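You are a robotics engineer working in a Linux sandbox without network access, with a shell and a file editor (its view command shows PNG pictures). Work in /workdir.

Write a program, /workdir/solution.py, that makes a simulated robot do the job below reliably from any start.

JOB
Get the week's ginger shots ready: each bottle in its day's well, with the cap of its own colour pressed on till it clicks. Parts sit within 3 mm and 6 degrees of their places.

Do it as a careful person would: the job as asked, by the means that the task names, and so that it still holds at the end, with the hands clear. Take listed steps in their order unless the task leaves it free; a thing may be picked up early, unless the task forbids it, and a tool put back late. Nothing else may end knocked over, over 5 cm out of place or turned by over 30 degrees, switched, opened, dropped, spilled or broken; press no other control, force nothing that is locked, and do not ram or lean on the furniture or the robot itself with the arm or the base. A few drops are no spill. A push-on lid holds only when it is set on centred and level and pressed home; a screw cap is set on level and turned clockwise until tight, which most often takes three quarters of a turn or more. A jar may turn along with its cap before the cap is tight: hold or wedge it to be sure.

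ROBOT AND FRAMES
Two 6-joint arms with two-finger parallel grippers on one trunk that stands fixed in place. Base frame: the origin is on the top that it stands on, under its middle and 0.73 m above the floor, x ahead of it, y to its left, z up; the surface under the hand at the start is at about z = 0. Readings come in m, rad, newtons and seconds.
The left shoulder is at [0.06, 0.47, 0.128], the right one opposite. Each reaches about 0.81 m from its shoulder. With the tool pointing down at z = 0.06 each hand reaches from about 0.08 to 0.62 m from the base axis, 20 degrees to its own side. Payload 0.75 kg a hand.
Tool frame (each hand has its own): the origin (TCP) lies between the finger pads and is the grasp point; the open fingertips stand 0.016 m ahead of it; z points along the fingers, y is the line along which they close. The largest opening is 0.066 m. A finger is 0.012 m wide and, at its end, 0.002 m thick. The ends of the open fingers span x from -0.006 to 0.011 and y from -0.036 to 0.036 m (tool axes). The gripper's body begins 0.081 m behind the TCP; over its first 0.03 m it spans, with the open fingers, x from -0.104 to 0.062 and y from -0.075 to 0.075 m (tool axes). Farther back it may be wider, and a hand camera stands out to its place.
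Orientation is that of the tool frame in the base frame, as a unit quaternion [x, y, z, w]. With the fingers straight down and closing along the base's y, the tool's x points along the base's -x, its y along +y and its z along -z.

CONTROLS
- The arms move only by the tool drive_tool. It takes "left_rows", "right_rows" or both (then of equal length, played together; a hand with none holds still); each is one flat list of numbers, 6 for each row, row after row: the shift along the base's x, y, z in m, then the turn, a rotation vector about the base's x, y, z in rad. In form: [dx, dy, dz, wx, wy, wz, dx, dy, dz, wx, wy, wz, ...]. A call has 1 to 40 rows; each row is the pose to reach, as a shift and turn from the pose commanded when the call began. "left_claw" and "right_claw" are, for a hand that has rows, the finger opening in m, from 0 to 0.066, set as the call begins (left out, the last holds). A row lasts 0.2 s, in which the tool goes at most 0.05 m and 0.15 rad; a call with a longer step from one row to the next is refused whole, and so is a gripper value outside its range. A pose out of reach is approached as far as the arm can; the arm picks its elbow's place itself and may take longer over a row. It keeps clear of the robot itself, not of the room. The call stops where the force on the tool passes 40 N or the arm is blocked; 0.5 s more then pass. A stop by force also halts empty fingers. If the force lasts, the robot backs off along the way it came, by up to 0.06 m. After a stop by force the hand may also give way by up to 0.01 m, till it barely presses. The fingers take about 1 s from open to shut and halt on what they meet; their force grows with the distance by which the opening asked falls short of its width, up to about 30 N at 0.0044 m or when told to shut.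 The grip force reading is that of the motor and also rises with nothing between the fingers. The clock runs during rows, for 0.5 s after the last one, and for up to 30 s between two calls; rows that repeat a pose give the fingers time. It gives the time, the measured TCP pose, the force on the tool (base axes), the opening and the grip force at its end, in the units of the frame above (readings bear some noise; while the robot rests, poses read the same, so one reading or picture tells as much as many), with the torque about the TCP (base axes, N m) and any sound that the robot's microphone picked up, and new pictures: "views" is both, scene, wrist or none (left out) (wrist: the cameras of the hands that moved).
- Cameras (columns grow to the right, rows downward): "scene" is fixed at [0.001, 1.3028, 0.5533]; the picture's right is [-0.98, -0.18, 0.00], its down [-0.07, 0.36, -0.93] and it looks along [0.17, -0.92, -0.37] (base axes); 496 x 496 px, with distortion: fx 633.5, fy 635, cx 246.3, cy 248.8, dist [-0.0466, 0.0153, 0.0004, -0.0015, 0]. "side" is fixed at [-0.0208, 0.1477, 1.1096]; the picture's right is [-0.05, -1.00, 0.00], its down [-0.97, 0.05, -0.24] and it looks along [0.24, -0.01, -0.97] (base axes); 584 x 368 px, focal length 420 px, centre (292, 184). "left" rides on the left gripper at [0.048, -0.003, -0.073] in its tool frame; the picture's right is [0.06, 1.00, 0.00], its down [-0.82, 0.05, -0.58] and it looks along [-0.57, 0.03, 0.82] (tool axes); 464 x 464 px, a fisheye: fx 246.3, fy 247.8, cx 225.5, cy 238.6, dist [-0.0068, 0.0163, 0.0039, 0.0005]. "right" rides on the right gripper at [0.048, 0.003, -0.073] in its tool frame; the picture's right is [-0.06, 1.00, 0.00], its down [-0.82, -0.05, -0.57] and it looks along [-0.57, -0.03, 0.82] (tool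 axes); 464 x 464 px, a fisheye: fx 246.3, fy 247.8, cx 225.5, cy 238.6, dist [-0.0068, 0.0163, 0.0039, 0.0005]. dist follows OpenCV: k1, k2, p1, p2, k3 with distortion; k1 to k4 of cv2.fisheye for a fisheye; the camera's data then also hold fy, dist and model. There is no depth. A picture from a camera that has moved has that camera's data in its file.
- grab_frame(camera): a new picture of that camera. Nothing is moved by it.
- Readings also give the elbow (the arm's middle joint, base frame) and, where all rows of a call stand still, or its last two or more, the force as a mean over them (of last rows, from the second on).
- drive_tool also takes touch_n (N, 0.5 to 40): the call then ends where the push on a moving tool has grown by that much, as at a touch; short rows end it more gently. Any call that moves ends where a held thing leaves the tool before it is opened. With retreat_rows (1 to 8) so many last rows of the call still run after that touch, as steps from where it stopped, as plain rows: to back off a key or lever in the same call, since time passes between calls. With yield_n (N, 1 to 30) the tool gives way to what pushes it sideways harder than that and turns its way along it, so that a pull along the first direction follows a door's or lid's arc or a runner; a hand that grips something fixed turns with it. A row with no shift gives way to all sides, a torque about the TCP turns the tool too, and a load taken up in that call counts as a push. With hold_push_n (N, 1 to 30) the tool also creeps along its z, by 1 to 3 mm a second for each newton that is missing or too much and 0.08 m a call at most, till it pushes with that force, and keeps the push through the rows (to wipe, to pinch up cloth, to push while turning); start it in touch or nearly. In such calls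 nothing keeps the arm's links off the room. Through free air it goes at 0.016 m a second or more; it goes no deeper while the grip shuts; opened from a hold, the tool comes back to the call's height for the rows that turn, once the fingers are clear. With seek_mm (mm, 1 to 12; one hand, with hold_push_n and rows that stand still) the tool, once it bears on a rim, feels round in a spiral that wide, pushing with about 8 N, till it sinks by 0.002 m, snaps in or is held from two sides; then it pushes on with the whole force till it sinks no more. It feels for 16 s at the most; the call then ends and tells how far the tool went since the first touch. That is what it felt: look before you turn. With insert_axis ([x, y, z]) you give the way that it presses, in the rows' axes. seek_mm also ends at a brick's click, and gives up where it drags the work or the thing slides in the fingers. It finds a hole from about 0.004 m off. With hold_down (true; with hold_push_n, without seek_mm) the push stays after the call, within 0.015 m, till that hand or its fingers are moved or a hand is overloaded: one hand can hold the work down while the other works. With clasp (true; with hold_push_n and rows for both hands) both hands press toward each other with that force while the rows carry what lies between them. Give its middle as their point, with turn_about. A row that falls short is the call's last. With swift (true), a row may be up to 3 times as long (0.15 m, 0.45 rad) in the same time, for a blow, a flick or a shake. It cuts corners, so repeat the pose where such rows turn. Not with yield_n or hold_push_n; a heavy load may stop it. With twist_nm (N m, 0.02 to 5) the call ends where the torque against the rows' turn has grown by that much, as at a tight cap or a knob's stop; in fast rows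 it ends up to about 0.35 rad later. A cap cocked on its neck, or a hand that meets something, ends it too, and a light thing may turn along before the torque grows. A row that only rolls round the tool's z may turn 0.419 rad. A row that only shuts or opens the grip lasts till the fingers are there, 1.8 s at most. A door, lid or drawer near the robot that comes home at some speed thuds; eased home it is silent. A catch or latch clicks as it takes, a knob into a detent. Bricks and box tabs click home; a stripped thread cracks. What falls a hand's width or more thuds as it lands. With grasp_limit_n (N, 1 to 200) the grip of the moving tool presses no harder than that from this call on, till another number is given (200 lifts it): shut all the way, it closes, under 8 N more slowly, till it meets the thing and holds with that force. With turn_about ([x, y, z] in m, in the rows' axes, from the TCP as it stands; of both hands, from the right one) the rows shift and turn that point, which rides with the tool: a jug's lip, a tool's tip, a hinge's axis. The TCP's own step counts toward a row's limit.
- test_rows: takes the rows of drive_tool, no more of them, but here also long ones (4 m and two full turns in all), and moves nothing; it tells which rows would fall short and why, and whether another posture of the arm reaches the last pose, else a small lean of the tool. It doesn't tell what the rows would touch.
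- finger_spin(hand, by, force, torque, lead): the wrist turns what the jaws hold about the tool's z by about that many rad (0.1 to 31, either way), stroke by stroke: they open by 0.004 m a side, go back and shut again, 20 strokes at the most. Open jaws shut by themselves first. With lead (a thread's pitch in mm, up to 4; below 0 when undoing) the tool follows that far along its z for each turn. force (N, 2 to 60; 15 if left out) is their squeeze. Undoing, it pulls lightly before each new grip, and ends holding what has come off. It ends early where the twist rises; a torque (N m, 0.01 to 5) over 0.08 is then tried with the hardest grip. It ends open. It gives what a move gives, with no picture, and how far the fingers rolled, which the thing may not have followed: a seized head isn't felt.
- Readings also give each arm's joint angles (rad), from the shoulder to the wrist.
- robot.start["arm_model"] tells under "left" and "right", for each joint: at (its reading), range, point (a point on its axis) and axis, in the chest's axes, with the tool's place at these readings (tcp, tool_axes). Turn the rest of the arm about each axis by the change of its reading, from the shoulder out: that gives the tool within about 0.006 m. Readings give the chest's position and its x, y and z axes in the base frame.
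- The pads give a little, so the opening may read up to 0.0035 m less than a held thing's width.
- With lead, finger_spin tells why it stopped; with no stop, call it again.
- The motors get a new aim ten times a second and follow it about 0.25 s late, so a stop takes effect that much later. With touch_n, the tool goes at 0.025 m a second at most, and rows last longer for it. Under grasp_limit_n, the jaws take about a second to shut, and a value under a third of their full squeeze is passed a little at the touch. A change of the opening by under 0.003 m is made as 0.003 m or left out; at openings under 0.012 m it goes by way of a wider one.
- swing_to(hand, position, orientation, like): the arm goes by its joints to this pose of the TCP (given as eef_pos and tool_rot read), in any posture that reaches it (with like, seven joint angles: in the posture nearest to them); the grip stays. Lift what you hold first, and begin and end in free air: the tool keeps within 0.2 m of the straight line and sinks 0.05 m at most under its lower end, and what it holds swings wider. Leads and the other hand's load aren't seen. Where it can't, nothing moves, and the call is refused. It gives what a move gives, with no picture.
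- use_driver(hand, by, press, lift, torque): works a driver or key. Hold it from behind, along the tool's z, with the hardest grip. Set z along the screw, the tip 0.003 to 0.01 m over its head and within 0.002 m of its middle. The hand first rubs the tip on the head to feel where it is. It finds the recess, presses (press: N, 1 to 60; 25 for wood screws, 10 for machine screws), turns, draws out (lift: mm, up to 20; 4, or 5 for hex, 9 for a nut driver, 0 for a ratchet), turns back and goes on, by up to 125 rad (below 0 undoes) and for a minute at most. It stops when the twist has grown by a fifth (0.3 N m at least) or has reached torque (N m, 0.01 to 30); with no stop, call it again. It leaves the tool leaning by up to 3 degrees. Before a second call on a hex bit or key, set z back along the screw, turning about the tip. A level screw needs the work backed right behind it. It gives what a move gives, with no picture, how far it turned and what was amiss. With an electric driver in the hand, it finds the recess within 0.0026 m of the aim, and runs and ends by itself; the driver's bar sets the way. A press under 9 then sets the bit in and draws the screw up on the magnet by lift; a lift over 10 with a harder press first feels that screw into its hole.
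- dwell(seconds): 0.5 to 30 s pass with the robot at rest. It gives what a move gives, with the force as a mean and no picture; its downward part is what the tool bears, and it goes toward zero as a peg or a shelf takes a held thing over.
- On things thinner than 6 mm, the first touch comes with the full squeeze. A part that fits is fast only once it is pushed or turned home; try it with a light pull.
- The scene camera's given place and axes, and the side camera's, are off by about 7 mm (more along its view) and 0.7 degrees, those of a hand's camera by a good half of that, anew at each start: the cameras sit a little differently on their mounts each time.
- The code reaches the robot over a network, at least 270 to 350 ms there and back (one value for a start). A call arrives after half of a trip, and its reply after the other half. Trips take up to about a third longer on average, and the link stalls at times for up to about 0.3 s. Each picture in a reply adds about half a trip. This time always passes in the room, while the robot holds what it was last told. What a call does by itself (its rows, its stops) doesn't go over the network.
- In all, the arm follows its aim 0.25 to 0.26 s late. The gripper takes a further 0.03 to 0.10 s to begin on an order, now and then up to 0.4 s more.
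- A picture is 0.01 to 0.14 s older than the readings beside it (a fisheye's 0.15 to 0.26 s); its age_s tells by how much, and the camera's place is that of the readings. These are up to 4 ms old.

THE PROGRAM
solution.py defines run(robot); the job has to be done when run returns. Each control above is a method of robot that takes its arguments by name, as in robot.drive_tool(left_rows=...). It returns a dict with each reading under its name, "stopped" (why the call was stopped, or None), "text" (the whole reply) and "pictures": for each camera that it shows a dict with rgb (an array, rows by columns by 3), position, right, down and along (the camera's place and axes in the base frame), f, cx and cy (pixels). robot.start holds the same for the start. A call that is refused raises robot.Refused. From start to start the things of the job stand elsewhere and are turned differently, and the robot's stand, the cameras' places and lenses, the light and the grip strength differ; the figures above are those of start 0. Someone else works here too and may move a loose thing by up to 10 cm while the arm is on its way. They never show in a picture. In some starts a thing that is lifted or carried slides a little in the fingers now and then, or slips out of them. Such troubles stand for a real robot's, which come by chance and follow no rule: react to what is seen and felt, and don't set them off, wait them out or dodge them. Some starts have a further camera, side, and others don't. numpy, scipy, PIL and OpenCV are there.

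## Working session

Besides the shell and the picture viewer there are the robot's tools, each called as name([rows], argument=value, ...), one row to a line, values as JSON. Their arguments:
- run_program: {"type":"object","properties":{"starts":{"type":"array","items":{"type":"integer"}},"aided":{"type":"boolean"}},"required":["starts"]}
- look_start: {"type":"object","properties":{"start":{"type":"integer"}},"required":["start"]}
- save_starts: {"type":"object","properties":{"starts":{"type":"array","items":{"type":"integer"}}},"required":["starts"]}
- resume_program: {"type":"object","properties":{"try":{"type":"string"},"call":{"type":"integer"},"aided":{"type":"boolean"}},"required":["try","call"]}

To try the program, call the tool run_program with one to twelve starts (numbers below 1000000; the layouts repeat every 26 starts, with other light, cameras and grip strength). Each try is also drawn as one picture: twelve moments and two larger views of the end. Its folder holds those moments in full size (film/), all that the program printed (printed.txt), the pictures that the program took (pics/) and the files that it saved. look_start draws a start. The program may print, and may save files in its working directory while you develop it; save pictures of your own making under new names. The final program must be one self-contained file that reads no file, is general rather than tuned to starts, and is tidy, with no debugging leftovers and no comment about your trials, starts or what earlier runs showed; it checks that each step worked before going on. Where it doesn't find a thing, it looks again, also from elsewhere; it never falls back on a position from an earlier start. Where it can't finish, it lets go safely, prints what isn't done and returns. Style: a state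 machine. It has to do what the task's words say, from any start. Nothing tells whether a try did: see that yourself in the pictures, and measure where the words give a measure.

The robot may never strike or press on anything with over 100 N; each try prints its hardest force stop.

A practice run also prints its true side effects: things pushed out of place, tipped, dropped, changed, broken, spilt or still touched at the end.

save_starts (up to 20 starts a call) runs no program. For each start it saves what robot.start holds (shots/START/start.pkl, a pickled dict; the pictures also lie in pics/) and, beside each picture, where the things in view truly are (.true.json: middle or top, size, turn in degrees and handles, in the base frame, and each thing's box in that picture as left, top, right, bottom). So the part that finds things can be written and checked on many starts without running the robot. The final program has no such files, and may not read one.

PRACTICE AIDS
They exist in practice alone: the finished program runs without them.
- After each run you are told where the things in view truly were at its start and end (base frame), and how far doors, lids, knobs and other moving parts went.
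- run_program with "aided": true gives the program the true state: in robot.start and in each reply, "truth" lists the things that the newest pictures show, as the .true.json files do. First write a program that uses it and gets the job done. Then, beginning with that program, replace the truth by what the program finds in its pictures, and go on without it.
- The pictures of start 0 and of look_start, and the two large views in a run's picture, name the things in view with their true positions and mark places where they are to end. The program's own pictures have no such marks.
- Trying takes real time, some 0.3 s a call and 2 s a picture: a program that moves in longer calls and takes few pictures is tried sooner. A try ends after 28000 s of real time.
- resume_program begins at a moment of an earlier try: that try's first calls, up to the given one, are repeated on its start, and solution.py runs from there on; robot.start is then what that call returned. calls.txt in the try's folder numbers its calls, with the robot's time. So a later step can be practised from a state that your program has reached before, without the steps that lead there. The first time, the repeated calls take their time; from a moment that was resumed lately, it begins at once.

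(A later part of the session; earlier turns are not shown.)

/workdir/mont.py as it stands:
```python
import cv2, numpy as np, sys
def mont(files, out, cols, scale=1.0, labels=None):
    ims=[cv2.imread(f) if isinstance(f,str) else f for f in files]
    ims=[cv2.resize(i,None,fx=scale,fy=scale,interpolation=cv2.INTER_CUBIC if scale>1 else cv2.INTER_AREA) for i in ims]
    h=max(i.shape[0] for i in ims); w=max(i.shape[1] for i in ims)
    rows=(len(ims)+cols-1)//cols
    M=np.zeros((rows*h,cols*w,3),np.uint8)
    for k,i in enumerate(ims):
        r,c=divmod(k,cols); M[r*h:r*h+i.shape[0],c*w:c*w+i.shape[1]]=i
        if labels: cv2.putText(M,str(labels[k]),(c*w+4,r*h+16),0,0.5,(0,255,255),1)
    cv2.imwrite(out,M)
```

```bash
cd /workdir && cat src/g_job.py dev.py
```

```text
# ---------------------------------------------------------------- the job

SURVEY = [(0.26, 0.48, -90), (0.26, 0.43, -120), (0.14, 0.18, -120), (0.22, 0.18, -90),
          (0.26, 0.33, -60), (0.26, 0.33, -30), (0.24, 0.40, 0)]
MOST_TRIES = 8


class State(Enum):
    SURVEY = auto()
    CALIBRATE = auto()
    CHOOSE = auto()
    SEARCH = auto()
    APPROACH = auto()
    GRASP = auto()
    SET_DOWN = auto()
    INSERT = auto()
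    SET_CAP = auto()
    PRESS = auto()
    CHECK = auto()
    FINISH = auto()
    DONE = auto()


class Job:
    """Each state has a method of its name that does one step, checks it and gives the next state."""

    def __init__(self, robot):
        self.rig = Rig(robot)
        self.room = Room(self.rig)
        self.eyes = Eyes(self.rig, self.room)
        self.parts = [(kind, day) for kind in (BOTTLE, CAP) for day in range(7)]
        self.tries = dict.fromkeys(self.parts, 0)
        self.shots, self.mouths = [], {}
        self.part = self.leg = self.load = None

    def run(self):
        state = State.SURVEY
        while state is not State.DONE:
            state = getattr(self, state.name.lower())()

    # -- what is at hand

    @property
    def hand(self):
        return self.leg.hand

    @property
    def kind(self):
        return self.part[0]

    @property
    def day(self):
        return self.part[1]

    def to_do(self):
        return [(kind, day) for kind, day in self.parts if day not in (self.room.filled if kind is BOTTLE else self.room.capped)]

    def holding(self):
        return self.rig.opening(self.hand) > 1.2 * self.kind.radius

    def bulk(self, hand):
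        spheres = hand_bulk(self.rig.opening(hand))
        if self.load is None:
            return spheres
        heights = np.arange(0.01, self.kind.height, 0.015)
        return np.r_[spheres, placed(self.load, np.c_[np.outer(heights, UP), 0 * heights + self.kind.radius])]

    # -- moves

    def travel(self, hand, goal, **options):
        return self.rig.go(hand, *self.room.route(hand, goal, self.bulk(hand)), **options)

    def rise(self, hand, height):
        """Straight up until the fingertips are at this height."""
        for _ in range(3):
            lack = height - self.rig.pose(hand)(FINGERTIP)[2]
            if lack > 0.006:
                self.rig.step(hand, np.r_[lack * UP, 0, 0, 0])

    def park(self, hand):
        goal = stance((0.26, 0.52 * side_of(hand), HIGH), 0)
        if norm(self.rig.pose(hand).p - goal.p) > 0.04:
            self.travel(hand, goal, claw=OPEN)

    def sink(self, point, target, **options):
        """Straight down until a point of the tool is at the target's height, then over the target."""
        drop = target[2] - self.rig.pose(self.hand)(point)[2]
        free = self.rig.step(self.hand, np.r_[drop * UP, 0, 0, 0], **options)
        return free and self.rig.centre(self.hand, point, target) < 0.003

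    def come_over(self, pose, point):
        """Down to a pose in stages, so that the joints end up all moving the same way."""
        for height in (0.022, 0.012, 0.0):
            if not self.rig.close_in(self.hand, pose.shifted(height * UP)):
                return False
        return self.rig.centre(self.hand, point, pose(point)) < 0.003

    def let_go(self):
        self.rig.grip(self.hand, release_opening(self.kind))
        self.load = None
        self.rise(self.hand, HOVER + 0.01)
        self.rig.grip(self.hand, OPEN)

    def tour(self, hand):
        """Pictures of the table from above a hand's half."""
        shots = []
        for x, y, heading in SURVEY:
            self.travel(hand, stance((x, y * side_of(hand), HIGH), np.radians(heading) * side_of(hand)), claw=OPEN)
            shots.append(self.rig.shoot(hand))
        self.park(hand)
        return shots

    # -- getting to know the table

    def survey(self):
        for hand in HANDS:
            arm, pose = self.rig.arms[hand], self.rig.pose(hand)
            out = (pose.p - arm.shoulder) * [1, 1, 0]
            above = at_height(arm.shoulder + unit(out) * min(norm(out), 0.42), HIGH + 0.02)
            self.rig.go(hand, Pose(above, pose.R), stance((0.26, 0.52 * side_of(hand), HIGH), 0), claw=OPEN)
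        self.rig.calibration.reset_stand(Pose(np.array([2.0, 0, 0]), np.eye(3)))
        self.shots = self.tour("left") + self.tour("right")
        for shot in self.shots:
            self.rig.calibration.learn_from_fingers(shot)
        if not self.eyes.find_stand(self.shots):
            return State.FINISH
        self.take_stock()
        return State.CALIBRATE

    def take_stock(self):
        views = self.eyes.views(self.shots)
        self.room.places.clear()
        self.eyes.spot(views, self.to_do())
        self.room.map_table(views)

    def calibrate(self):
        """Each hand looks at the stand from close by, turned and leaning in several ways."""
        for hand in HANDS:
            arm, side = self.rig.arms[hand], side_of(hand)
            for twist, lean, z in ((0, 0, 0.2), (1.4, 0, 0.15), (0.3, 0.4, 0.16), (-1.4, 0, 0.15), (-0.6, 0.35, 0.2), (-2.4, 0, 0.17)):
                targets = self.room.stand([(x, y, z) for x in (-0.1, -0.05, 0, 0.05, 0.1) for y in (-0.05, 0, 0.05)])
                out = (targets - arm.shoulder) * [1, 1, 0]
                tips = targets - unit(out) * np.maximum(norm(out) - 0.46 - 0.1 * lean, 0)[:, None]
                poses = [stance(tip, arm.bearing(tip) + twist * side, lean) for tip in tips]
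                risks = self.room.risks(hand, poses, hand_bulk(OPEN))
                best = np.argmin(risks + 10 * norm(tips - self.room.stand.p))
                if risks[best] < 2 and self.travel(hand, poses[best]):
                    shot = self.rig.shoot(hand)
                    self.eyes.learn(shot, self.eyes.masked(shot), 0.04)
                    self.shots.append(shot)
            self.park(hand)
        self.take_stock()
        return State.CHOOSE

    def choose(self):
        open_parts = [(kind, day) for kind, day in self.to_do()
                      if self.tries[kind, day] < MOST_TRIES and (kind is BOTTLE or day in self.room.filled)]
        if not open_parts:
            return State.FINISH
        self.part = open_parts[0]
        self.tries[self.part] += 1
        if self.part not in self.room.places:
            return State.SEARCH
        self.leg = self.room.plan(self.part)
        self.park(other(self.hand))
        return State.APPROACH

    def search(self):
        for hand in HANDS:
            self.park(hand)
        self.shots = self.tour("left") + self.tour("right")
        self.take_stock()
        return State.CHOOSE

    # -- picking up

    def approach(self):
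        """Hovers over the part and makes sure that it is still there."""
        expected = self.room.places[self.part]
        self.travel(self.hand, stance(at_height(expected, HOVER), self.leg.heading, self.leg.lean), claw=OPEN)
        found = self.eyes.spot([self.eyes.look(self.hand)], self.to_do(), expected)
        if self.part not in found:
            del self.room.places[self.part]
            return State.CHOOSE
        return State.GRASP if norm(found[self.part] - expected) < 0.02 else State.CHOOSE

    def grasp(self):
        hand, kind, heading = self.hand, self.kind, self.leg.heading
        foot = self.room.places[self.part]
        self.rig.grip(hand, kind.opening)
        near = stance(foot + (kind.grip_height + 0.018) * UP, heading, self.leg.lean)
        if not self.come_over(near, FINGERTIP):
            self.rise(hand, HOVER)
            return State.CHOOSE
        view = self.eyes.look(hand)
        pose, fit = fit_part(view, kind.edges, Pose(foot, about_z(heading)), [0.003, 0.003, 0.0025, 0.005, 0.005])
        pose = self.rig.pose(hand) @ view.tool.inverse() @ pose
        if fit < 0.5:
            self.rise(hand, HOVER)
            return State.CHOOSE
        grip = pose.p + kind.grip_height * UP
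        for above in (0.007, 0.0):
            self.sink(FINGERTIP, grip + above * UP)
        self.rig.grip(hand, 0.0)
        self.load = self.rig.pose(hand).inverse() @ pose
        self.load.p[1] = 0
        del self.room.places[self.part]
        self.rise(hand, CARRY + kind.grip_height)
        if not self.feel_load():
            return self.lost()
        if self.leg.spot is not None:
            return State.SET_DOWN
        return State.INSERT if kind is BOTTLE else State.SET_CAP

    def feel_load(self):
        """Looks how the part lies in the fingers.  Gives the view, or None if the part is gone."""
        if not self.holding():
            return None
        held = self.rig.pose(self.hand) @ self.load
        view = self.eyes.look(self.hand, [held(upright(np.zeros(3), self.kind.radius + 0.003, 0, self.kind.height))])
        pose, fit = fit_part(view, self.kind.edges, view.tool @ self.load, [0.002, 0.001, 0.002, 0.01, 0.03])
        if fit > 0.5:
            self.load = view.tool.inverse() @ pose
        return view if self.holding() else None

    def lost(self):
        self.let_go()
        return State.CHOOSE

    # -- putting down

    def tool_for(self, foot, heading):
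        """The tool's pose that has the load upright with its foot there."""
        tool = Pose(foot, np.eye(3)) @ self.load.inverse()
        return Pose(foot, about_z(heading - attitude(tool.R)[0])) @ self.load.inverse()

    def heading_for(self, foot):
        headings = self.rig.arms[self.hand].bearing(foot) + TWISTS
        without = [(BOTTLE, self.day)] if self.kind is CAP else []
        risks = [self.room.risks(self.hand, [self.tool_for(at_height(foot, z), heading) for heading in headings],
                                 hand_bulk(release_opening(self.kind)), without) for z in (foot[2], foot[2] + 0.03, CARRY)]
        return headings[np.argmin(np.max(risks, 0) + 0.05 * TWISTS ** 2)]

    def bear_down(self, height):
        """Lowers the load till it rests on something.  Gives how far above `height` that is."""
        def above():
            return self.rig.pose(self.hand)(self.load.p)[2] - height

        self.rig.step(self.hand, np.r_[0, 0, -above(), 0, 0, 0], 0.005, touch_n=10)
        for _ in range(4):
            before = above()
            self.rig.step(self.hand, np.r_[0, 0, -0.003, 0, 0, 0])
            if before - above() < 0.001 and above() < 0.004:
                break
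        return above()

    def set_down(self):
        """Leaves the part where the other hand can take it."""
        spot = self.leg.spot
        heading = self.heading_for(spot)
        self.travel(self.hand, self.tool_for(at_height(spot, CARRY), heading), stride=0.025)
        if not self.feel_load():
            return self.lost()
        self.come_over(self.tool_for(spot + 0.008 * UP, heading), self.load.p)
        self.bear_down(0.0)
        self.room.places[self.part] = at_height(self.rig.pose(self.hand)(self.load.p), 0)
        self.let_go()
        self.tries[self.part] -= 0.5
        return State.CHOOSE

    def insert(self):
        """Lowers the bottle into its well."""
        heading = self.heading_for(self.room.seat(*self.part))
        self.travel(self.hand, self.tool_for(at_height(self.room.seat(*self.part), CARRY), heading), stride=0.025)
        if not self.feel_load():
            return self.lost()
        self.come_over(self.tool_for(at_height(self.room.seat(*self.part), STAND_TOP + 0.009), heading), self.load.p)
        view = self.feel_load()
        if not view:
            return self.lost()
        well = self.rig.pose(self.hand)(view.tool.inverse()(self.room.seat(*self.part)))
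        self.rig.centre(self.hand, self.load.p, well)
        self.sink(self.load.p, at_height(well, STAND_TOP + 0.004))
        self.sink(self.load.p, at_height(well, STAND_TOP - 0.012), stride=0.005, touch_n=10)
        self.bear_down(WELL_FLOOR)
        self.let_go()
        return State.CHECK

    def set_cap(self):
        """Lowers the cap over its bottle's mouth."""
        mouth = self.room.stand(self.mouths[self.day])
        heading = self.heading_for(self.room.seat(*self.part))
        self.travel(self.hand, self.tool_for(mouth + about_z(heading) @ [0.02, 0, 0.045], heading), stride=0.025)
        view = self.feel_load()
        if not view:
            return self.lost()
        mouth = self.rig.pose(self.hand)(view.tool.inverse()(self.find_mouth(view)))
        self.come_over(self.tool_for(mouth + 0.008 * UP, heading), self.load.p)
        if not self.feel_load():
            return self.lost()
        self.rig.centre(self.hand, self.load.p, mouth)
        self.sink(self.load.p, mouth + 0.004 * UP)
        self.sink(self.load.p, mouth - 0.008 * UP, stride=0.004, touch_n=8)
        return State.PRESS

    def find_mouth(self, view):
        guess = Pose(self.room.seat(BOTTLE, self.day), np.eye(3))
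        pose, fit = fit_part(view, MOUTH_EDGES, guess, [0.002, 0.002, 0.0005, 0.005, 0.005])
        return pose(BOTTLE_HEIGHT * UP)

    def press(self):
        """Presses the cap home until it clicks."""
        hand, heard, pressed = self.hand, len(self.rig.sounds), 0.0
        rest = self.rig.readings[hand + "_force"][2]
        for _ in range(10):
            before = self.rig.pose(hand).p[2]
            self.rig.step(hand, np.r_[0, 0, -0.004, 0, 0, 0])
            pressed += 0.004 - (before - self.rig.pose(hand).p[2])
            if len(self.rig.sounds) > heard or self.rig.readings[hand + "_force"][2] - rest > 24:
                break
        self.rig.step(hand, np.r_[0, 0, pressed, 0, 0, 0])
        self.let_go()
        return State.CHECK

    def check(self):
        view = self.eyes.look(self.hand)
        if self.kind is BOTTLE:
            self.room.filled.add(self.day)
            self.mouths[self.day] = self.room.stand.inverse()(self.find_mouth(view))
        else:
            self.room.capped.add(self.day)
        return State.CHOOSE

    def finish(self):
        for hand in HANDS:
            self.park(hand)
        for kind, day in self.to_do():
            print(f"Not done: the {COLOURS[day]} {kind.name} for {DAYS[day]}.")
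        return State.DONE


def run(robot):
    Job(robot).run()
"""Development wrapper: logs states, calls and fits to log.txt and pictures to log.pkl."""
import pickle,time,traceback,core
from core import *
np.set_printoptions(precision=1,suppress=True,linewidth=200)
def instrument(robot,Job=None):
    f=open('log.txt','w'); L=[]; T={}
    def say(*a): print(*a,file=f,flush=True)
    class R:
        start=robot.start; n=0
        def __getattr__(s,name):
            def call(**kw):
                r=getattr(robot,name)(**kw); R.n+=1
                for t in r.get('truth') or []: T[t['name']]=t
                h='left' if 'left_rows' in kw else 'right'
                tip=job.rig.calibration.true_pose(h,tool_reading(r,h)); ld=job.load
                say(f"  {R.n} {r['clock']} {h[0]} n{len(kw.get(h+'_rows',[]))//6} {'tip' if ld is None else 'foot'}",tip(FINGERTIP if ld is None else ld.p)*1e3,'F',r[h+'_force'],'op',r[h+'_opening'],*(['tilt',np.degrees((tip.R@ld.R)[:2,2])] if ld is not None else []),r['stopped'] or '',r.get('heard') or '','PIC' if r.get('pictures') else '')
                if r.get('pictures'): L.append((R.n,h,job.part and (job.part[0].name,job.part[1]),{k:v for k,v in r.items() if k!='text'},job.rig.calibration.x.copy(),ld))
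                return r
            return call
    job=(Job or core.Job)(R()); job.say=say; job.T=T; job.R=R
    for t in robot.start.get('truth') or []: T[t['name']]=t
    def truth(part):
        t=T.get(f"{COLOURS[part[1]]} {'shot bottle' if part[0] is BOTTLE else 'bottle cap'}"); return t and (t['centre'],t['tilt'])
    for st in State:
        nm=st.name.lower()
        if hasattr(job,nm):
            def w(fn=getattr(job,nm),nm=nm):
                t=time.process_time(); say('>>',nm.upper(),job.part and (job.part[0].name,COLOURS[job.part[1]]) if nm!='choose' else ''); r=fn()
                if nm=='choose' and job.leg: say('   leg',job.leg.hand,round(np.degrees(job.leg.heading)),round(np.degrees(job.leg.lean)),job.leg.spot is not None and job.leg.spot*1e3,round(job.leg.risk,1))
                if nm in('survey','calibrate','search'): say('   places',' '.join(k[0].name[0]+str(k[1])+':%d,%d'%tuple((v-(truth(k) or [0])[0])[:2]*1e3) for k,v in sorted(job.room.places.items(),key=lambda i:(i[0][0].name,i[0][1]))),'stand',job.rig.calibration.x[24:]*[1e3,1e3,57.3])
                say('<<',r.name,f'cpu {time.process_time()-t:.1f}',job.part and truth(job.part) or ''); return r
            setattr(job,nm,w)
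    drv=job.rig.drive; job.M=[]
    def drive(hand,aims,claw=None,**o):
        ok=drv(hand,aims,claw,**o); a=job.rig.arms[hand]; r=job.rig.readings
        job.M.append((R.n,hand,ok,a.angles(aims[-1]),a.angles(job.rig.reading(hand)),r[hand+'_force'],r[hand+'_ft_torque'],r[hand+'_joint angles'],job.load is not None)); return ok
    job.rig.drive=drive
    fp=core.fit_part.__dict__.get('orig',core.fit_part)
    def fit(view,edges,guess,spreads):
        p,q=fp(view,edges,guess,spreads); d=guess.inverse()@p
        say('   fit','cap' if edges is CAP_EDGES else 'mouth' if edges is MOUTH_EDGES else 'bottle',round(q,2),'d',d.p*1e3,np.degrees(turn_of(d.R))[:2],'at',p.p*1e3,'tool',view.tool.inverse()(p.p)*1e3,'stand',getattr(view,'shows_stand',None),*[int(x) for x in getattr(view,'fit',())]); return p,q
    fit.orig=fp; core.fit_part=fit
    job.save=lambda: pickle.dump((robot.start,L,job.eyes.table,job.room.walls,job.room.bare),open('log.pkl','wb')) or pickle.dump((robot.start['arm_model'],job.M),open('moves.pkl','wb'))
    return job
def run(robot,Job=None):
    job=instrument(robot,Job)
    try: job.run()
    except Exception: job.say(traceback.format_exc()); print(traceback.format_exc()[-600:])
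    finally: job.save()
    print('tries',[round(v,1) for v in job.tries.values()],'sounds',job.rig.sounds)
```

```bash
cd /workdir && cat src/d_see.py src/d_shape.py src/e_room.py lg.py build.sh
```

```text
# ---------------------------------------------------------------- colours

TABLE_COLOUR = np.float32([0.77, 0.685, 0.56])
WHITE, BLACK, JUICE, TABLE = COLOURS.index("white"), COLOURS.index("black"), 7, 8


def ramp(values, zero, one):
    return np.clip((values - zero) / (one - zero), 0, 1)


def tints(rgb):
    return -np.diff(np.log(rgb + 0.02), axis=-1)


def table_colour(views):
    """The table's usual colour in one camera's pictures."""
    grid = np.stack(np.meshgrid(np.arange(0.1, 0.45, 0.01), np.arange(-0.5, 0.5, 0.01), [0.0]), -1).reshape(-1, 3)
    seen = []
    for view in views:
        pixels = view.project(grid[norm(grid - view.pose.p) < 0.5])
        seen.append(sample(smooth(view.rgb), pixels)[sample(view.mask, pixels) > 0.99])
    seen = np.concatenate(seen)
    return np.median(seen[norm(tints(seen) - np.median(tints(seen), 0)) < 0.07], 0)


def balance(view, table):
    """The picture with the light's colour and strength taken out."""
    rgb = smooth(view.rgb) / table * TABLE_COLOUR
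    bare = rgb[(norm(tints(rgb) - tints(TABLE_COLOUR)) < 0.07) & (view.mask > 0) & (rgb[..., 1] > 0.3), 1]
    return rgb * np.float32(TABLE_COLOUR[1] / np.percentile(bare, 60)) if len(bare) > 5000 else rgb


def paints(rgb):
    """How much each pixel looks like each day's colour, like juice and like the table."""
    hue, _, value = np.moveaxis(cv2.cvtColor(rgb, cv2.COLOR_RGB2HSV), -1, 0)
    hue, chroma = (hue + 30) % 360 - 30, value - rgb.min(-1)
    purity = chroma / (value + 0.03)
    tinted = ramp(purity, 0.15, 0.3) * ramp(chroma, 0.05, 0.11)
    vivid = ramp(purity - ramp(hue, 24, 34) * (0.17 + 0.2 * ramp(value, 0.75, 0.35)), 0.28, 0.43) * ramp(chroma, 0.12, 0.25)

    def hues(low, high, blur):
        return ramp(hue, low - blur, low + blur) * ramp(hue, high + blur, high - blur)

    red, green, blue = hues(-12, 15, 3) * vivid, hues(75, 170, 10) * tinted, hues(195, 245, 8) * tinted
    orange, juice, purple = hues(15, 37, 2.5) * vivid, hues(37, 65, 2.5) * vivid, hues(245, 322, 8) * tinted
    plain = np.clip(1 - red - orange - green - blue - purple - juice, 0, 1)
    grey = ramp(purity, 0.2, 0.11)
    black = plain * ramp(value - 0.22 * grey, 0.33, 0.22)
    table = (plain - black) * (1 - grey) * hues(22, 55, 4)
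    return np.stack([red, orange, (plain - black) * grey, green, blue, purple, black, juice, table], -1)


# ---------------------------------------------------------------- finding the parts

def upright(foot, radius, bottom, top):
    """Points whose hull is an upright cylinder."""
    return np.concatenate([circle(12) * radius + at_height(foot, z) for z in (bottom, top)])


def stand_blocks(stand, margin=0.004):
    corners = np.array(list(itertools.product((-0.025 - margin, 0.025 + margin),
                                              (-STAND_HALF[1] - margin, STAND_HALF[1] + margin), (0, STAND_TOP))))
    return [stand(corners + [x, 0, 0]) for x in np.arange(-3, 4) * 0.05]


def blanked(view, mask, solids):
    """The mask without what the solids cover; each solid is the hull of some points."""
    mask = mask.copy()
    for points in solids:
        ahead = points[unit(points - view.pose.p) @ view.pose.R[:, 2] > 0]
        if len(ahead) > 2:
            cv2.fillConvexPoly(mask, cv2.convexHull(view.project(ahead).round().astype(np.int32)), 0)
    return mask


def pick_out(view, mask, points):
    """The paints at any array of points, and whether the mask shows each."""
    columns, rows = np.moveaxis(view.project(points).round().astype(int), -1, 0)
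    rows, columns = np.clip(rows, 0, mask.shape[0] - 1), np.clip(columns, 0, mask.shape[1] - 1)
    return view.paints[rows, columns], mask[rows, columns]


def probe(view, mask, feet, offsets):
    """Mean paints at offsets (toward the camera, across, up) from each foot, and the share in view."""
    toward = unit((view.pose.p - feet) * [1, 1, 0])
    axes = np.stack([toward, np.cross(UP, toward), np.broadcast_to(UP, toward.shape)], 1)
    values, shown = pick_out(view, mask, feet[:, None] + np.asarray(offsets) @ axes)
    return (values * shown[..., None]).sum(1) / np.maximum(shown.sum(1), 1)[:, None], shown.mean(1)


def arc(radius, z, *degrees):
    return [(radius * np.cos(a), radius * np.sin(a), z) for a in np.radians(degrees)]


def slant(view, feet):
    """The sine of the angle between the vertical and the line of sight."""
    return norm((view.pose.p - feet)[:, :2]) / norm(view.pose.p - feet)


def closeness(view, feet):
    return np.minimum(0.4 / norm(view.pose.p - feet), 1.3) ** 4


LABEL = arc(BOTTLE_RADIUS, 0.022, -40, 0, 40) + arc(BOTTLE_RADIUS, 0.030, -40, 0, 40) + arc(BOTTLE_RADIUS, 0.038, -40, 0, 40)


def bottle_evidence(view, mask, feet):
    """How much each foot looks like that of an upright bottle, and how well it is seen."""
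    mouth, mouth_shown = probe(view, mask, feet, arc(0.003, BOTTLE_HEIGHT, 0, 120, 240))
    body, body_shown = probe(view, mask, feet, arc(0.0135, 0.059, -100, -50, 0, 50, 100) + arc(0.015, 0.053, -60, 0, 60))
    around, _ = probe(view, mask, feet, arc(0.022, 0.055, -90, 90) + arc(0.019, 0.081, -135, -90, 90, 135, 180) + arc(0.026, 0, -45, 0, 45))
    label, _ = probe(view, mask, feet, LABEL)
    score = body[:, JUICE] * (0.75 + 0.25 * mouth[:, JUICE]) - around[:, JUICE] - 0.5 * slant(view, feet) * label[:, JUICE]
    return score[:, None], closeness(view, feet) * ramp(body_shown, 0.5, 1) * ramp(mouth_shown, 0, 1)


def cap_evidence(view, mask, feet):
    """How much each foot looks like that of a cap of each colour, and how well it is seen."""
    inner, inner_shown = probe(view, mask, feet, arc(0.009, CAP_HEIGHT, *range(0, 360, 45)) + arc(0, CAP_HEIGHT, 0) + arc(0.011, 0.008, -40, 0, 40))
    ring, ring_shown = probe(view, mask, feet, arc(0.0195, CAP_HEIGHT, 100, 140, 180, 220, 260) + arc(0.021, 0, -80, -40, 0, 40, 80))
    score = (inner[:, :7] - ring[:, :7]) * ramp(ring[:, TABLE], 0, 0.7)[:, None]
    return score, closeness(view, feet) * ramp(inner_shown, 0.6, 1) * ramp(ring_shown, 0.3, 0.7)


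def find_feet(views, masks, feet, evidence, least):
    """The feet that all the views together speak for, best first, with their scores."""
    total, weight = 0.0, np.full(len(feet), 0.15)
    for view, mask in zip(views, masks):
        score, seen = evidence(view, mask, feet)
        total, weight = total + score * seen[:, None], weight + seen
    scores, found = total / weight[:, None], []
    best = scores.max(1)
    while len(feet) and best.max() > least:
        near = norm(feet - feet[np.argmax(best)])
        share = np.maximum(best - 0.8 * best.max(), 0) * (near < 0.008)
        found.append((share @ feet / share.sum(), scores[np.argmax(best)]))
        best = np.where(near < 0.028, 0, best)
    return found


def worth_probing(views, masks, feet, z, wanted):
    """Those feet over which, at height z, enough of the views show one of the wanted paints."""
    votes, seen = np.zeros(len(feet)), np.full(len(feet), 0.15)
    for view, mask in zip(views, masks):
        values, shown = pick_out(view, mask, feet + z * UP)
        weight = shown * closeness(view, feet)
        votes, seen = votes + weight * values[:, wanted].sum(1), seen + weight
    return feet[votes > 0.2 * seen]


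def find_bottles(views, feet, solids):
    """Upright bottles: (foot, how much its label looks like each colour)."""
    masks = [blanked(view, view.mask, solids) for view in views]
    feet = worth_probing(views, masks, feet, 0.055, [JUICE])
    places = [foot for foot, _ in find_feet(views, masks, feet, bottle_evidence, 0.3)]
    found = []
    for foot in places:
        total, weight = np.zeros(9), 0.02
        for view, mask in zip(views, masks):
            nearer = [bottle_solid(each) for each in places if norm(each - view.pose.p) < norm(foot - view.pose.p)]
            label, shown = probe(view, blanked(view, mask, nearer), foot[None], LABEL)
            seen = (shown * closeness(view, foot[None]) * slant(view, foot[None]) ** 2)[0]
            total, weight = total + seen * label[0], weight + seen
        total[WHITE] += 0.5 * total[TABLE]
        found.append((foot, total[:7] / weight))
    return found


def bottle_solid(foot):
    return np.concatenate([upright(foot, 0.019, foot[2], foot[2] + 0.06), upright(foot, 0.014, foot[2], foot[2] + 0.086)])


def find_caps(views, feet, solids):
    """Caps on the table: (foot, how much it looks like each colour)."""
    masks = [blanked(view, view.mask, solids) for view in views]
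    return find_feet(views, masks, worth_probing(views, masks, feet, 0.012, list(range(7))), cap_evidence, 0.25)


def name_them(found, colours, least):
    """Gives each of the colours the find that suits it, if there is one."""
    if not found or not colours:
        return {}
    looks = np.array([[look[colour] for colour in colours] for _, look in found])
    return {colours[column]: found[row][0] for row, column in zip(*linear_sum_assignment(-looks)) if looks[row, column] > least}


def floor_grid(low, high, cell):
    return np.stack(np.meshgrid(*[np.arange(a, b, cell) for a, b in zip(low, high)], [0.0], indexing="ij"), -1)[:, :, 0]


# ---------------------------------------------------------------- a part's exact pose

# Edge circles: height, radius, and from and to which angle (degrees) off the camera's side they
# show; then which way from the edge the part's paint lies, as (outward, up).
MOUTH_EDGES = ((BOTTLE_HEIGHT, 0.0081, -180, 175, -1, 0), (0.066, 0.0099, -60, 60, 1, -1))
BOTTLE_EDGES = MOUTH_EDGES + ((0.0515, BOTTLE_RADIUS, -55, 55, 0, 1), (0.015, BOTTLE_RADIUS, -45, 45, 0, -1),
                              (-0.001, 0.0163, -40, 40, 0, 1),
                              (0.056, BOTTLE_RADIUS, 85, 115, -1, 0), (0.056, BOTTLE_RADIUS, -115, -85, -1, 0))
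CAP_EDGES = ((CAP_HEIGHT, CAP_RADIUS, 85, 275, -1, 0), (0.0, CAP_RADIUS, -65, 65, -1, 1))


@dataclass(frozen=True)
class Kind:
    name: str
    height: float
    radius: float
    grip_height: float
    opening: float
    edges: tuple


BOTTLE = Kind("bottle", BOTTLE_HEIGHT, BOTTLE_RADIUS, 0.040, 0.060, BOTTLE_EDGES)
CAP = Kind("cap", CAP_HEIGHT, CAP_RADIUS, 0.006, 0.050, CAP_EDGES)


def edge_points(edges, eye):
    """Points, tangents and paint sides of a part's edges in its own axes, for a camera at `eye`."""
    rows = np.array([(z, radius, np.radians(angle) + np.arctan2(eye[1], eye[0]), out, up)
                     for z, radius, first, last, out, up in edges for angle in np.arange(first, last + 1, 7.5)])
    z, radius, angle, out, up = rows.T[:, :, None]
    radial = np.hstack([np.cos(angle), np.sin(angle), 0 * angle])
    return radius * radial + z * UP, np.cross(UP, radial), out * radial + up * UP


def yellowness(rgb):
    return (np.minimum(0.8 * rgb[..., 0], rgb[..., 1]) - rgb[..., 2]) / (rgb.max(-1) + 0.1)


def cap_likeness(view, pose):
    """How near each pixel's colour is to that of the cap at this pose, whatever its shade."""
    pixels = view.project(pose(circle(12) * 0.007 + CAP_HEIGHT * UP))
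    colour = np.median(sample(view.balanced, pixels), 0)
    shade = np.log((view.balanced.mean(-1) + 0.05) / (colour.mean() + 0.05))
    tint = norm(tints(view.balanced + 0.08) - tints(colour + 0.08))
    return -np.sqrt(tint ** 2 + (0.3 * shade) ** 2 + 0.002).astype(np.float32)


def fit_part(view, edges, guess, spreads):
    """A part's pose from its edges, and the share of them that fit.

    `spreads` tells how far it may lie from the guess: along the guess's x, y and z, and about its x and y.
    """
    points, tangents, inward = edge_points(edges, guess.inverse()(view.pose.p))
    if edges is CAP_EDGES:
        image, exact = cap_likeness(view, guess), smooth((view.rgb / 255) ** 2.2, 0.6)
    else:
        image = exact = yellowness(view.balanced)
    spreads = np.r_[spreads, 1e-4]
    middle = np.mean([edge[0] for edge in edges]) * UP

    def pose(x):
        R = turn(x[3:])
        return guess @ Pose(x[:3] + middle - R @ middle, R)

    def outline(x):
        at = pose(x)
        return picture_normals(view, at(points), tangents @ at.R.T, inward @ at.R.T)

    def search(x, reach):
        pixels, normals = outline(x)
        seen, found = find_edges(image if reach > 3 else exact, pixels, normals, reach, 0.04)
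        return seen, normals, found, sample(view.mask, pixels) > 0.5

    def contrast(x):
        pixels, normals = outline(x)
        rise = sample(image, pixels + 2 * normals) - sample(image, pixels - 2 * normals)
        return np.mean(np.tanh(rise / 0.16) * sample(view.mask, pixels)) - 0.004 * np.sum((x / spreads) ** 2)

    tries = np.random.default_rng(0).normal(size=(400, 6)) * spreads
    start = max(np.r_[[np.zeros(6)], tries], key=contrast)
    start = max(start + np.r_[[np.zeros(6)], 0.3 * tries[:100]], key=contrast)
    x, _, good, visible = fit_edges(lambda x: view.project(pose(x)(points)), search, start, spread(spreads), (5, 4, 3, 2, 2))
    return pose(x), good.sum() / max(visible.sum(), 0.5 * len(points))


# ---------------------------------------------------------------- the robot's bulk

MAST_FOOT = np.array([0.0, 0.0, 0.09, 0.048])
MAST_POLE = np.linspace([0.0, 0.0, 0.05, 0.03], [-0.15, 0.0, 0.55, 0.03], 18)


def hand_bulk(opening):
    """Spheres (x, y, z, radius) that fill out the gripper, in tool axes."""
    rows = [(x, side * (opening / 2 + min(0.48 * t, 0.04)), FINGERTIP[2] - t, 0.002)
            for side in (-1, 1) for t in (0.001, 0.012, 0.025, 0.04, 0.055, 0.07, 0.085)
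            for x in (-0.368 * min(t, 0.07), 0.007 + 0.187 * t)]
    rows += [(x, y, -0.096, 0.015) for x in (-0.02, 0.015) for y in np.linspace(-0.06, 0.06, 7)]
    rows += [(x, y, -0.097, 0.016) for x in (-0.09, -0.07, -0.05) for y in (-0.012, 0.012)]
    rows += [(0.048, 0, z, 0.02) for z in (-0.08, -0.1)] + [(-0.09, 0, -0.125, 0.03)]
    rows += [(0, 0, z, 0.045) for z in (-0.135, -0.165, -0.2, -0.23)]
    return np.array(rows)


def placed(pose, spheres):
    return np.c_[pose(spheres[:, :3]), spheres[:, 3]]


def link_bulk(arm, pose):
    """Spheres along the upper arm and along the forearm."""
    q = arm.angles(pose) * arm.signs
    rise = q[1] + arm.crank
    elbow = arm.shoulder + about_z(q[0]) @ [np.sin(rise), 0, np.cos(rise)] * arm.upper
    return (np.linspace([*arm.shoulder, 0.06], [*elbow, 0.05], 8),
            np.linspace([*elbow, 0.05], [*arm.wrist(pose), 0.035], 10))


def rods(spheres):
    """Solids that cover a chain of spheres."""
    ball = np.concatenate([circle(8), circle(8)[:, ::-1], np.roll(circle(8), 1, 1)])
    shells = spheres[:, None, :3] + spheres[:, None, 3:] * ball
    return list(np.concatenate([shells[:-1], shells[1:]], 1))


def robot_solids(arms, poses, looking):
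    """What the robot and its mast may hide from the hand that is looking."""
    solids = rods(MAST_POLE) + [upright(MAST_FOOT, MAST_FOOT[3] + 0.004, 0, MAST_FOOT[2])]
    for hand, arm in arms.items():
        upper, fore = link_bulk(arm, poses[hand])
        solids += [upright(arm.shoulder, 0.108, 0, 0.01), upright(arm.shoulder, 0.065, 0, 0.15)] + rods(upper)
        if hand != looking:
            solids += rods(fore) + rods(placed(poses[hand], hand_bulk(OPEN)))
    return solids


# ---------------------------------------------------------------- planning

AREA, MAP_CELL = ((-0.3, -0.8), (0.85, 0.8)), 0.01
HOVER, CARRY, HIGH = 0.135, 0.13, 0.285
LEANS = np.radians([0, 12, -12, 24, -24, 36, -36])
TWISTS = np.radians(np.arange(-150, 151, 15))
TOO_RISKY = 12.0


def cylinder_gap(points, cylinders):
    """Each point's distance to the nearest of some upright cylinders (x, y, top, radius)."""
    aside = norm(points[..., None, :2] - cylinders[:, :2]) - cylinders[:, 3]
    above = points[..., None, 2] - cylinders[:, 2]
    return (np.hypot(np.maximum(aside, 0), np.maximum(above, 0)) + np.minimum(np.maximum(aside, above), 0)).min(-1)


def sphere_gap(points, spheres):
    return (cdist(points.reshape(-1, 3), spheres[:, :3]) - spheres[:, 3]).min(1).reshape(points.shape[:-1])


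def shortfall(value, wanted, scale):
    return (np.maximum(wanted - value, 0) / scale) ** 2


@dataclass
class Leg:
    """One carry: which hand takes the part how, and where to; no `spot` means to its place."""
    hand: str
    heading: float
    lean: float
    spot: np.ndarray
    risk: float


class Room:
    """What stands on the table, and moves that keep clear of it."""

    def __init__(self, rig):
        self.rig = rig
        self.places = {}
        self.filled, self.capped = set(), set()
        self.cells = floor_grid(*AREA, MAP_CELL)
        self.bare = np.zeros(self.cells.shape[:2])
        self.walls = np.ones(self.cells.shape[:2])

    @property
    def stand(self):
        return self.rig.calibration.stand()

    def seat(self, kind, day):
        """Where a part's foot is when the part is in its place."""
        return self.stand(well_centre(day, WELL_FLOOR if kind is BOTTLE else CAP_SEAT))

    def bottles(self):
        return ([foot for (kind, _), foot in self.places.items() if kind is BOTTLE]
                + [self.seat(BOTTLE, day) for day in self.filled])

    def solids(self):
        return stand_blocks(self.stand) + [bottle_solid(foot) for foot in self.bottles()]

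    def off_stand(self, points, margin):
        return (abs(self.stand.inverse()(points)[..., :2]) > np.add(STAND_HALF, margin)).any(-1)

    def map_table(self, views):
        """Finds where the table is bare; all else that isn't known is taken as a tall wall."""
        known = self.solids() + [upright(foot, 0.02, 0, kind.height) for (kind, _), foot in self.places.items()]
        bare, seen = np.zeros((2,) + self.bare.shape, bool)
        for view in views:
            pixels = view.project(self.cells)
            shown = (sample(blanked(view, view.mask, known), pixels) > 0.99) & (norm(self.cells - view.pose.p) < 0.65)
            rgb = sample(view.balanced, pixels)
            red, blue = np.moveaxis(tints(rgb) - tints(TABLE_COLOUR), -1, 0)
            bare |= shown & (abs(red) < 0.04) & (blue > -0.05) & (blue < 0.2) & (rgb[..., 1] > 0.36)
            seen |= shown
        walls = ndimage.binary_closing(ndimage.binary_opening(seen & ~bare, np.ones((4, 4))), np.ones((5, 5)))
        self.walls = MAP_CELL * (ndimage.distance_transform_edt(~walls) - ndimage.distance_transform_edt(walls))
        self.bare = MAP_CELL * ndimage.distance_transform_edt(bare | (cdist(
            self.cells.reshape(-1, 3), [[9, 9, 9], *self.places.values()]).min(1) < 0.035).reshape(bare.shape))

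    @staticmethod
    def read_map(values, points):
        index = np.moveaxis((points[..., :2] - AREA[0]) / MAP_CELL, -1, 0)
        return ndimage.map_coordinates(values, index, order=1, mode="nearest")

    def gap(self, points, without=()):
        """Each point's distance to the stand, the parts and the robot's feet."""
        rows = [MAST_FOOT]
        for arm in self.rig.arms.values():
            x, y, _ = arm.shoulder
            rows += [(x, y, 0.012, 0.10), (x, y, 0.2, 0.06), (x - 0.14, y, 0.09, 0.07)]
        things = {**self.places, **{(BOTTLE, day): self.seat(BOTTLE, day) for day in self.filled},
                  **{(CAP, day): self.seat(CAP, day) for day in self.capped}}
        for (kind, day), (x, y, z) in things.items():
            if (kind, day) not in without:
                rows += [(x, y, z + min(kind.height, 0.062), kind.radius), (x, y, z + kind.height, NECK_RADIUS)]
        outside = abs(self.stand.inverse()(points)) - [*STAND_HALF, STAND_TOP]
        to_stand = norm(np.maximum(outside, 0)) + np.minimum(outside.max(-1), 0)
        return np.minimum(to_stand, cylinder_gap(points, np.array(rows)))

    def risks(self, hand, poses, bulk, without=()):
        """A measure for each pose of how near it comes to touching something or to the reach's end."""
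        arm, idle = self.rig.arms[hand], other(hand)
        risks = shortfall(np.array([arm.slack(pose) for pose in poses]), 0.04, 0.008)
        within = np.flatnonzero(risks < 60)
        if len(within):
            body = np.array([placed(poses[i], bulk) for i in within])
            whole = np.concatenate([body, [link_bulk(arm, poses[i])[1] for i in within]], 1)
            far_arm = np.concatenate([*link_bulk(self.rig.arms[idle], self.rig.pose(idle)),
                                      placed(self.rig.pose(idle), hand_bulk(OPEN))[::3]])
            things = (self.gap(body[..., :3], without) - body[..., 3]).min(1)
            robot = (sphere_gap(whole[..., :3], np.concatenate([MAST_POLE, far_arm])) - whole[..., 3]).min(1)
            walls = (np.maximum(self.read_map(self.walls, body), body[..., 2] - 0.26) - body[..., 3]).min(1)
            risks[within] += shortfall(things, 0.022, 0.007) + shortfall(robot, 0.03, 0.009) + shortfall(walls, 0.02, 0.025)
        return risks

    def site_risks(self, hand, part, foot, opening):
        """The risk of taking or leaving a part at `foot`, for each lean and twist."""
        kind, day = part
        arm, low = self.rig.arms[hand], foot[2] + kind.grip_height
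        heights = low, low + 0.03, max(CARRY + kind.grip_height, low + 0.06)
        poses = [stance(at_height(foot, z), arm.bearing(foot) + twist, lean) for lean in LEANS for twist in TWISTS for z in heights]
        risks = self.risks(hand, poses, hand_bulk(opening), [part, (BOTTLE, day)] if foot[2] > STAND_TOP else [part])
        return risks.reshape(len(LEANS), len(TWISTS), 3).max(2) + (LEANS[:, None] / 0.35) ** 2 + 0.05 * TWISTS ** 2

    def relay_spots(self, part, count=5):
        """Free places on the table that both hands can reach, the best first."""
        spots = floor_grid((0.06, -0.2), (0.46, 0.2), 0.01).reshape(-1, 3)
        span = np.max([norm((spots - arm.shoulder)[:, :2]) for arm in self.rig.arms.values()], 0)
        room = np.minimum(self.gap(spots + 0.01 * UP, [part]), self.read_map(self.walls, spots) - 0.03)
        merit = np.minimum(room, 0.085) - 0.7 * np.maximum(span - 0.51, 0)
        merit[(room < 0.036) | (self.read_map(self.bare, spots) < 0.025)] = -np.inf
        chosen = []
        while len(chosen) < count and merit.max() > -np.inf:
            chosen.append(spots[np.argmax(merit)])
            merit[norm(spots - chosen[-1]) < 0.04] = -np.inf
        return chosen

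    def plan(self, part, may_relay=True):
        """The first leg of the safest way to bring a part to its place."""
        kind, foot = part[0], self.places[part]
        here, there = ({hand: self.site_risks(hand, part, place, opening) for hand in HANDS}
                       for place, opening in ((foot, kind.opening), (self.seat(*part), release_opening(kind))))

        def best_leg(starts, ends, start, spot):
            legs = []
            for hand in HANDS:
                total = starts[hand].min(1) + ends[hand].min(1)
                lean = np.argmin(total)
                heading = self.rig.arms[hand].bearing(start) + TWISTS[np.argmin(starts[hand][lean])]
                legs.append(Leg(hand, heading, LEANS[lean], spot, total[lean]))
            return min(legs, key=lambda leg: leg.risk)

        best = best_leg(here, there, foot, None)
        for spot in self.relay_spots(part) if may_relay else ():
            if best.risk > 4.0:
                between = {hand: self.site_risks(hand, part, spot, kind.opening) for hand in HANDS}
                leg = best_leg(here, between, foot, spot)
                leg.risk = max(leg.risk, best_leg(between, there, spot, None).risk) + 2.5
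                best = min(best, leg, key=lambda each: each.risk)
        return best

    def route(self, hand, goal, bulk):
        """The poses to pass through on the safest way to the goal."""
        arm, start = self.rig.arms[hand], self.rig.pose(hand)

        def cost(stops):
            poses = [pose for a, b in zip([start] + stops, stops) for pose in line(arm, a, b, 0.025)]
            return self.risks(hand, poses, bulk).max() + 0.02 * len(poses), len(poses)

        direct, count = cost([goal])
        if direct - 0.02 * count < self.risks(hand, [start, goal], bulk).max() + 0.5:
            return [goal]
        routes = [[goal]]
        for (x, y), z, end in itertools.product([(0.22, 0.15), (0.22, 0.3), (0.13, 0.22), (0.3, 0.42), (0.32, 0.25)],
                                                (0.19, 0.25, 0.3), (start, goal)):
            via, (heading, tilt) = np.array([x, y * side_of(hand), z]), attitude(end.R)
            routes.append([Pose(via, hand_axes(heading + arm.bearing(via) - arm.bearing(end.p)) @ turn(tilt)), goal])
        return min(routes, key=lambda stops: cost(stops)[0])


def release_opening(kind):
    return 2 * kind.radius + 0.016
import pickle,sys,glob
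from core import *
from mont import mont
np.set_printoptions(precision=2,suppress=True,linewidth=170)
class Fake:
    def __init__(s,st): s.start=st
class Log:
    def __init__(s,d):
        s.st,s.L,s.table,s.walls,s.bare=pickle.load(open(d+'/log.pkl','rb')); s.rig=Rig(Fake(s.st)); s.room=Room(s.rig); s.eyes=Eyes(s.rig,s.room); s.eyes.table=s.table
        s.N={e[0]:i for i,e in enumerate(s.L)}
    def view(s,n):
        i=s.N[n]; _,h,part,r,x,ld=s.L[i]; s.rig.calibration.x=s.L[min(i+1,len(s.L)-1)][4].copy(); s.rig.readings=r
        v=s.eyes.coloured(s.eyes.masked(Shot(h,r)),h); v.tool=v.pose@v.mount.inverse(); v.load=ld; v.part=part; v.T={t['name']:t for t in r.get('truth') or []}; v.hand=h; return v
COLS=np.array([(.85,.14,.08),(1,.5,0),(1,1,1),(.1,.6,.1),(.1,.4,.8),(.5,.1,.7),(.1,.1,.1),(1,.9,0),(.4,.55,.55)])
def pim(v): return np.uint8(np.clip(v.paints@COLS+(1-v.paints.sum(2))[...,None]*[1,0,1],0,1)*255*(.6+.4*v.mask[...,None]))[...,::-1].copy()
def draw(v,edges,pose,k=3,w=60,hh=85):
    im=cv2.resize(np.uint8(np.clip(v.balanced[...,::-1]*230,0,255)),None,fx=k,fy=k,interpolation=cv2.INTER_CUBIC)
    px=v.project(pose(edge_points(edges,pose.inverse()(v.pose.p))[0]))
    for p in px: cv2.circle(im,(int(p[0]*k+k/2),int(p[1]*k+k/2)),1,(255,255,0),-1)
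    u,y=((px.max(0)+px.min(0))/2).astype(int); return im[max(y-hh,0)*k:(y+hh)*k,max(u-w,0)*k:(u+w)*k]
if __name__=='__main__':
    g=Log(sys.argv[1]); ns=[int(a) for a in sys.argv[2:] if a.isdigit()]; V=[g.view(n) for n in ns]
    ims=[v.rgb[:370,:,::-1].copy() for v in V]
    if 'p' in sys.argv: ims+=[pim(v)[:370] for v in V]
    mont(ims,'v/a.png',min(4,len(ns)),.9,ns*2)
cat /workdir/src/[a-z]_*.py > /workdir/core.py
```

```bash
cd /workdir && python lg.py runs/009_start0 62 411 852 p; grep -n -A3 -B6 "^  852 " runs/009_start0/log.txt | cut -c1-170; grep -n -A2 -B4 -E "^  (62|411) " runs/009_start0/log.txt | cut -c1-170
```

```text
1130-<< CHOOSE cpu 0.2 ([0.119, 0.004, 0.009], 0)
1131->> CHOOSE 
1132-   leg right 78 36 False 23.2
1133-<< APPROACH cpu 1.2 ([0.119, 0.004, 0.009], 0)
1134->> APPROACH ('cap', 'black')
1135-  851 1366.5 r n2 tip [171.   38.5 135.4] F [1.0, 7.9, -0.3] op 0.0659   
1136:  852 1367.5 r n1 tip [170.9  38.4 135.5] F [1.7, 7.0, 0.0] op 0.0659   PIC
1137-<< CHOOSE cpu 0.1 ([0.119, 0.004, 0.009], 0)
1138->> CHOOSE 
1139-   leg right 78 36 False 23.2
68-   leg left -21 0 [200. -10.   0.] 3.5
69-<< APPROACH cpu 0.7 ([0.347, 0.518, 0.041], 0)
70->> APPROACH ('bottle', 'red')
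71-  61 150.2 l n6 tip [348.9 515.4 139.9] F [1.1, -0.1, 3.3] op 0.0659   
72:  62 151.3 l n1 tip [348.8 515.4 139.7] F [1.2, 0.5, 2.3] op 0.0659   PIC
73-<< CHOOSE cpu 0.1 ([0.347, 0.518, 0.041], 0)
74->> CHOOSE 
--
536-   leg left -16 0 False 1.0
537-<< APPROACH cpu 0.2 ([0.479, 0.351, 0.041], 0)
538->> APPROACH ('bottle', 'black')
539-  410 684.7 l n10 tip [474.5 343.4 138.1] F [-7.7, 2.9, -1.8] op 0.0656   
540:  411 685.7 l n1 tip [474.6 343.3 138.2] F [-7.3, 2.2, -2.1] op 0.0656   PIC
541-<< CHOOSE cpu 0.1 ([0.479, 0.351, 0.041], 0)
542->> CHOOSE 
```

View /workdir/v/a.png

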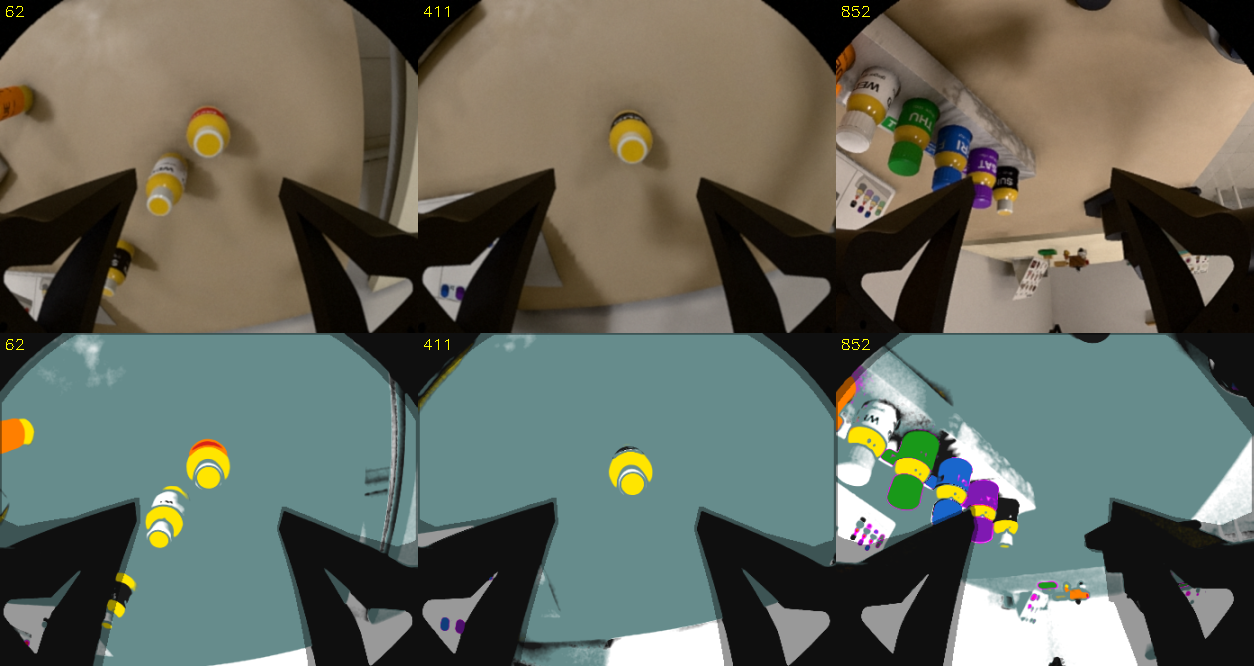

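```bash
cd /workdir && grep -n -E "leg|>> (APPROACH|SEARCH|SET_DOWN|GRASP|SET_CAP)|places|fit" runs/009_start0/log.txt | awk -F: '$1>1040' | cut -c1-200 | head -40; sed -n 1118,1131p runs/009_start0/log.txt | cut -c1-150
```

```text
1067:   leg right 50 0 [170.  40.   0.] 8.7
1069:>> APPROACH ('cap', 'black')
1073:>> GRASP ('cap', 'black')
1079:   fit cap 0.98 d [-0.6 -0.5  0.3] [ 0. -0.] at [ 266.  -221.4    0.3] tool [ 4.  -0.5 39.5] stand False 14 16
1090:   fit cap 1.0 d [ 0.   0.2 -0.8] [0. 0.] at [ 264.3 -222.1  127.8] tool [ 3.7  0.2 25. ] stand False 15 16
1092:>> SET_DOWN ('cap', 'black')
1095:   fit cap 0.97 d [-0.3 -0.1 -2.3] [ 0.1 -0.1] at [168.7  37.8 136.5] tool [ 4.   0.1 27.3] stand False 10 15
1113:   leg right 78 36 False 23.2
1115:>> APPROACH ('cap', 'black')
1120:>> GRASP ('cap', 'black')
1127:   fit cap 0.43 d [ 0.3 -6.3  0.7] [-0.  0.] at [176.6  36.1   0.7] tool [16.1 -5.8 34.2] stand False 2 3
1132:   leg right 78 36 False 23.2
1134:>> APPROACH ('cap', 'black')
1139:   leg right 78 36 False 23.2
1141:>> SEARCH ('cap', 'black')
1173:   places {'c6': array([ 1., -0.])} stand [294.5  53.4 101.6]
1176:   leg left -38 0 False 0.0
1178:>> APPROACH ('cap', 'black')
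1182:>> GRASP ('cap', 'black')
1192:   fit cap 1.0 d [-0.5 -0.9  1. ] [-0.1 -0. ] at [119.6   2.2   1. ] tool [ 3.6 -0.8 36.2] stand False 0 0
1203:   fit cap 1.0 d [ 0.2 -0.2 -0.7] [0.2 0.5] at [119.7   4.5 130.4] tool [ 2.2 -0.2 21.7] stand False 7 10
1205:>> SET_CAP ('cap', 'black')
1208:   fit cap 0.91 d [-0.3  0.1 -0.2] [0.1 0.6] at [268.6 168.6 139.8] tool [ 2.6 -0.1 21.9] stand True 52 54
1209:   fit mouth 0.98 d [ 0.3 -0.8 -0.7] [ 0. -0.] at [254.9 191.   11.3] tool [ 28.3   1.9 150.5] stand True 52 54
1216:   fit cap 0.97 d [ 0.3 -0.1 -2.3] [-0.  -0.1] at [254.7 190.7  96.3] tool [ 2.3 -0.2 24.2] stand True 46 47
1236:   leg left -38 0 False 0.0
  842 1351.5 r n1 tip [169.1  36.9 142.2] F [-1.6, -6.1, -1.4] op 0.0659   PIC
<< GRASP cpu 0.3 ([0.168, 0.043, 0.009], 0)
>> GRASP ('cap', 'black')
  843 1353.3 r n3 tip [168.8  37.3 142.2] F [-1.6, -6.4, -1.1] op 0.05   
  844 1355.4 r n6 tip [169.6  40.   51.3] F [0.8, 0.9, 2.9] op 0.05   
  845 1356.7 r n2 tip [169.3  37.2  36.5] F [-0.7, -0.1, 2.5] op 0.05   
  846 1357.9 r n2 tip [168.   38.1  23.4] F [-0.7, 1.6, 2.9] op 0.05   
  847 1359.2 r n2 tip [170.6  37.3  23. ] F [0.3, 0.5, 1.3] op 0.05   
  848 1360.2 r n1 tip [170.7  37.1  22.7] F [-0.3, 0.3, 1.7] op 0.05   PIC
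   fit cap 0.43 d [ 0.3 -6.3  0.7] [-0.  0.] at [176.6  36.1   0.7] tool [16.1 -5.8 34.2] stand False 2 3
  849 1362.8 r n7 tip [171.1  34.5 118.3] F [0.2, 1.0, -4.4] op 0.05   
  850 1364.1 r n2 tip [171.5  35.8 134.4] F [-0.5, 0.5, -3.7] op 0.05   
<< CHOOSE cpu 0.2 ([0.119, 0.004, 0.009], 0)
>> CHOOSE 
```

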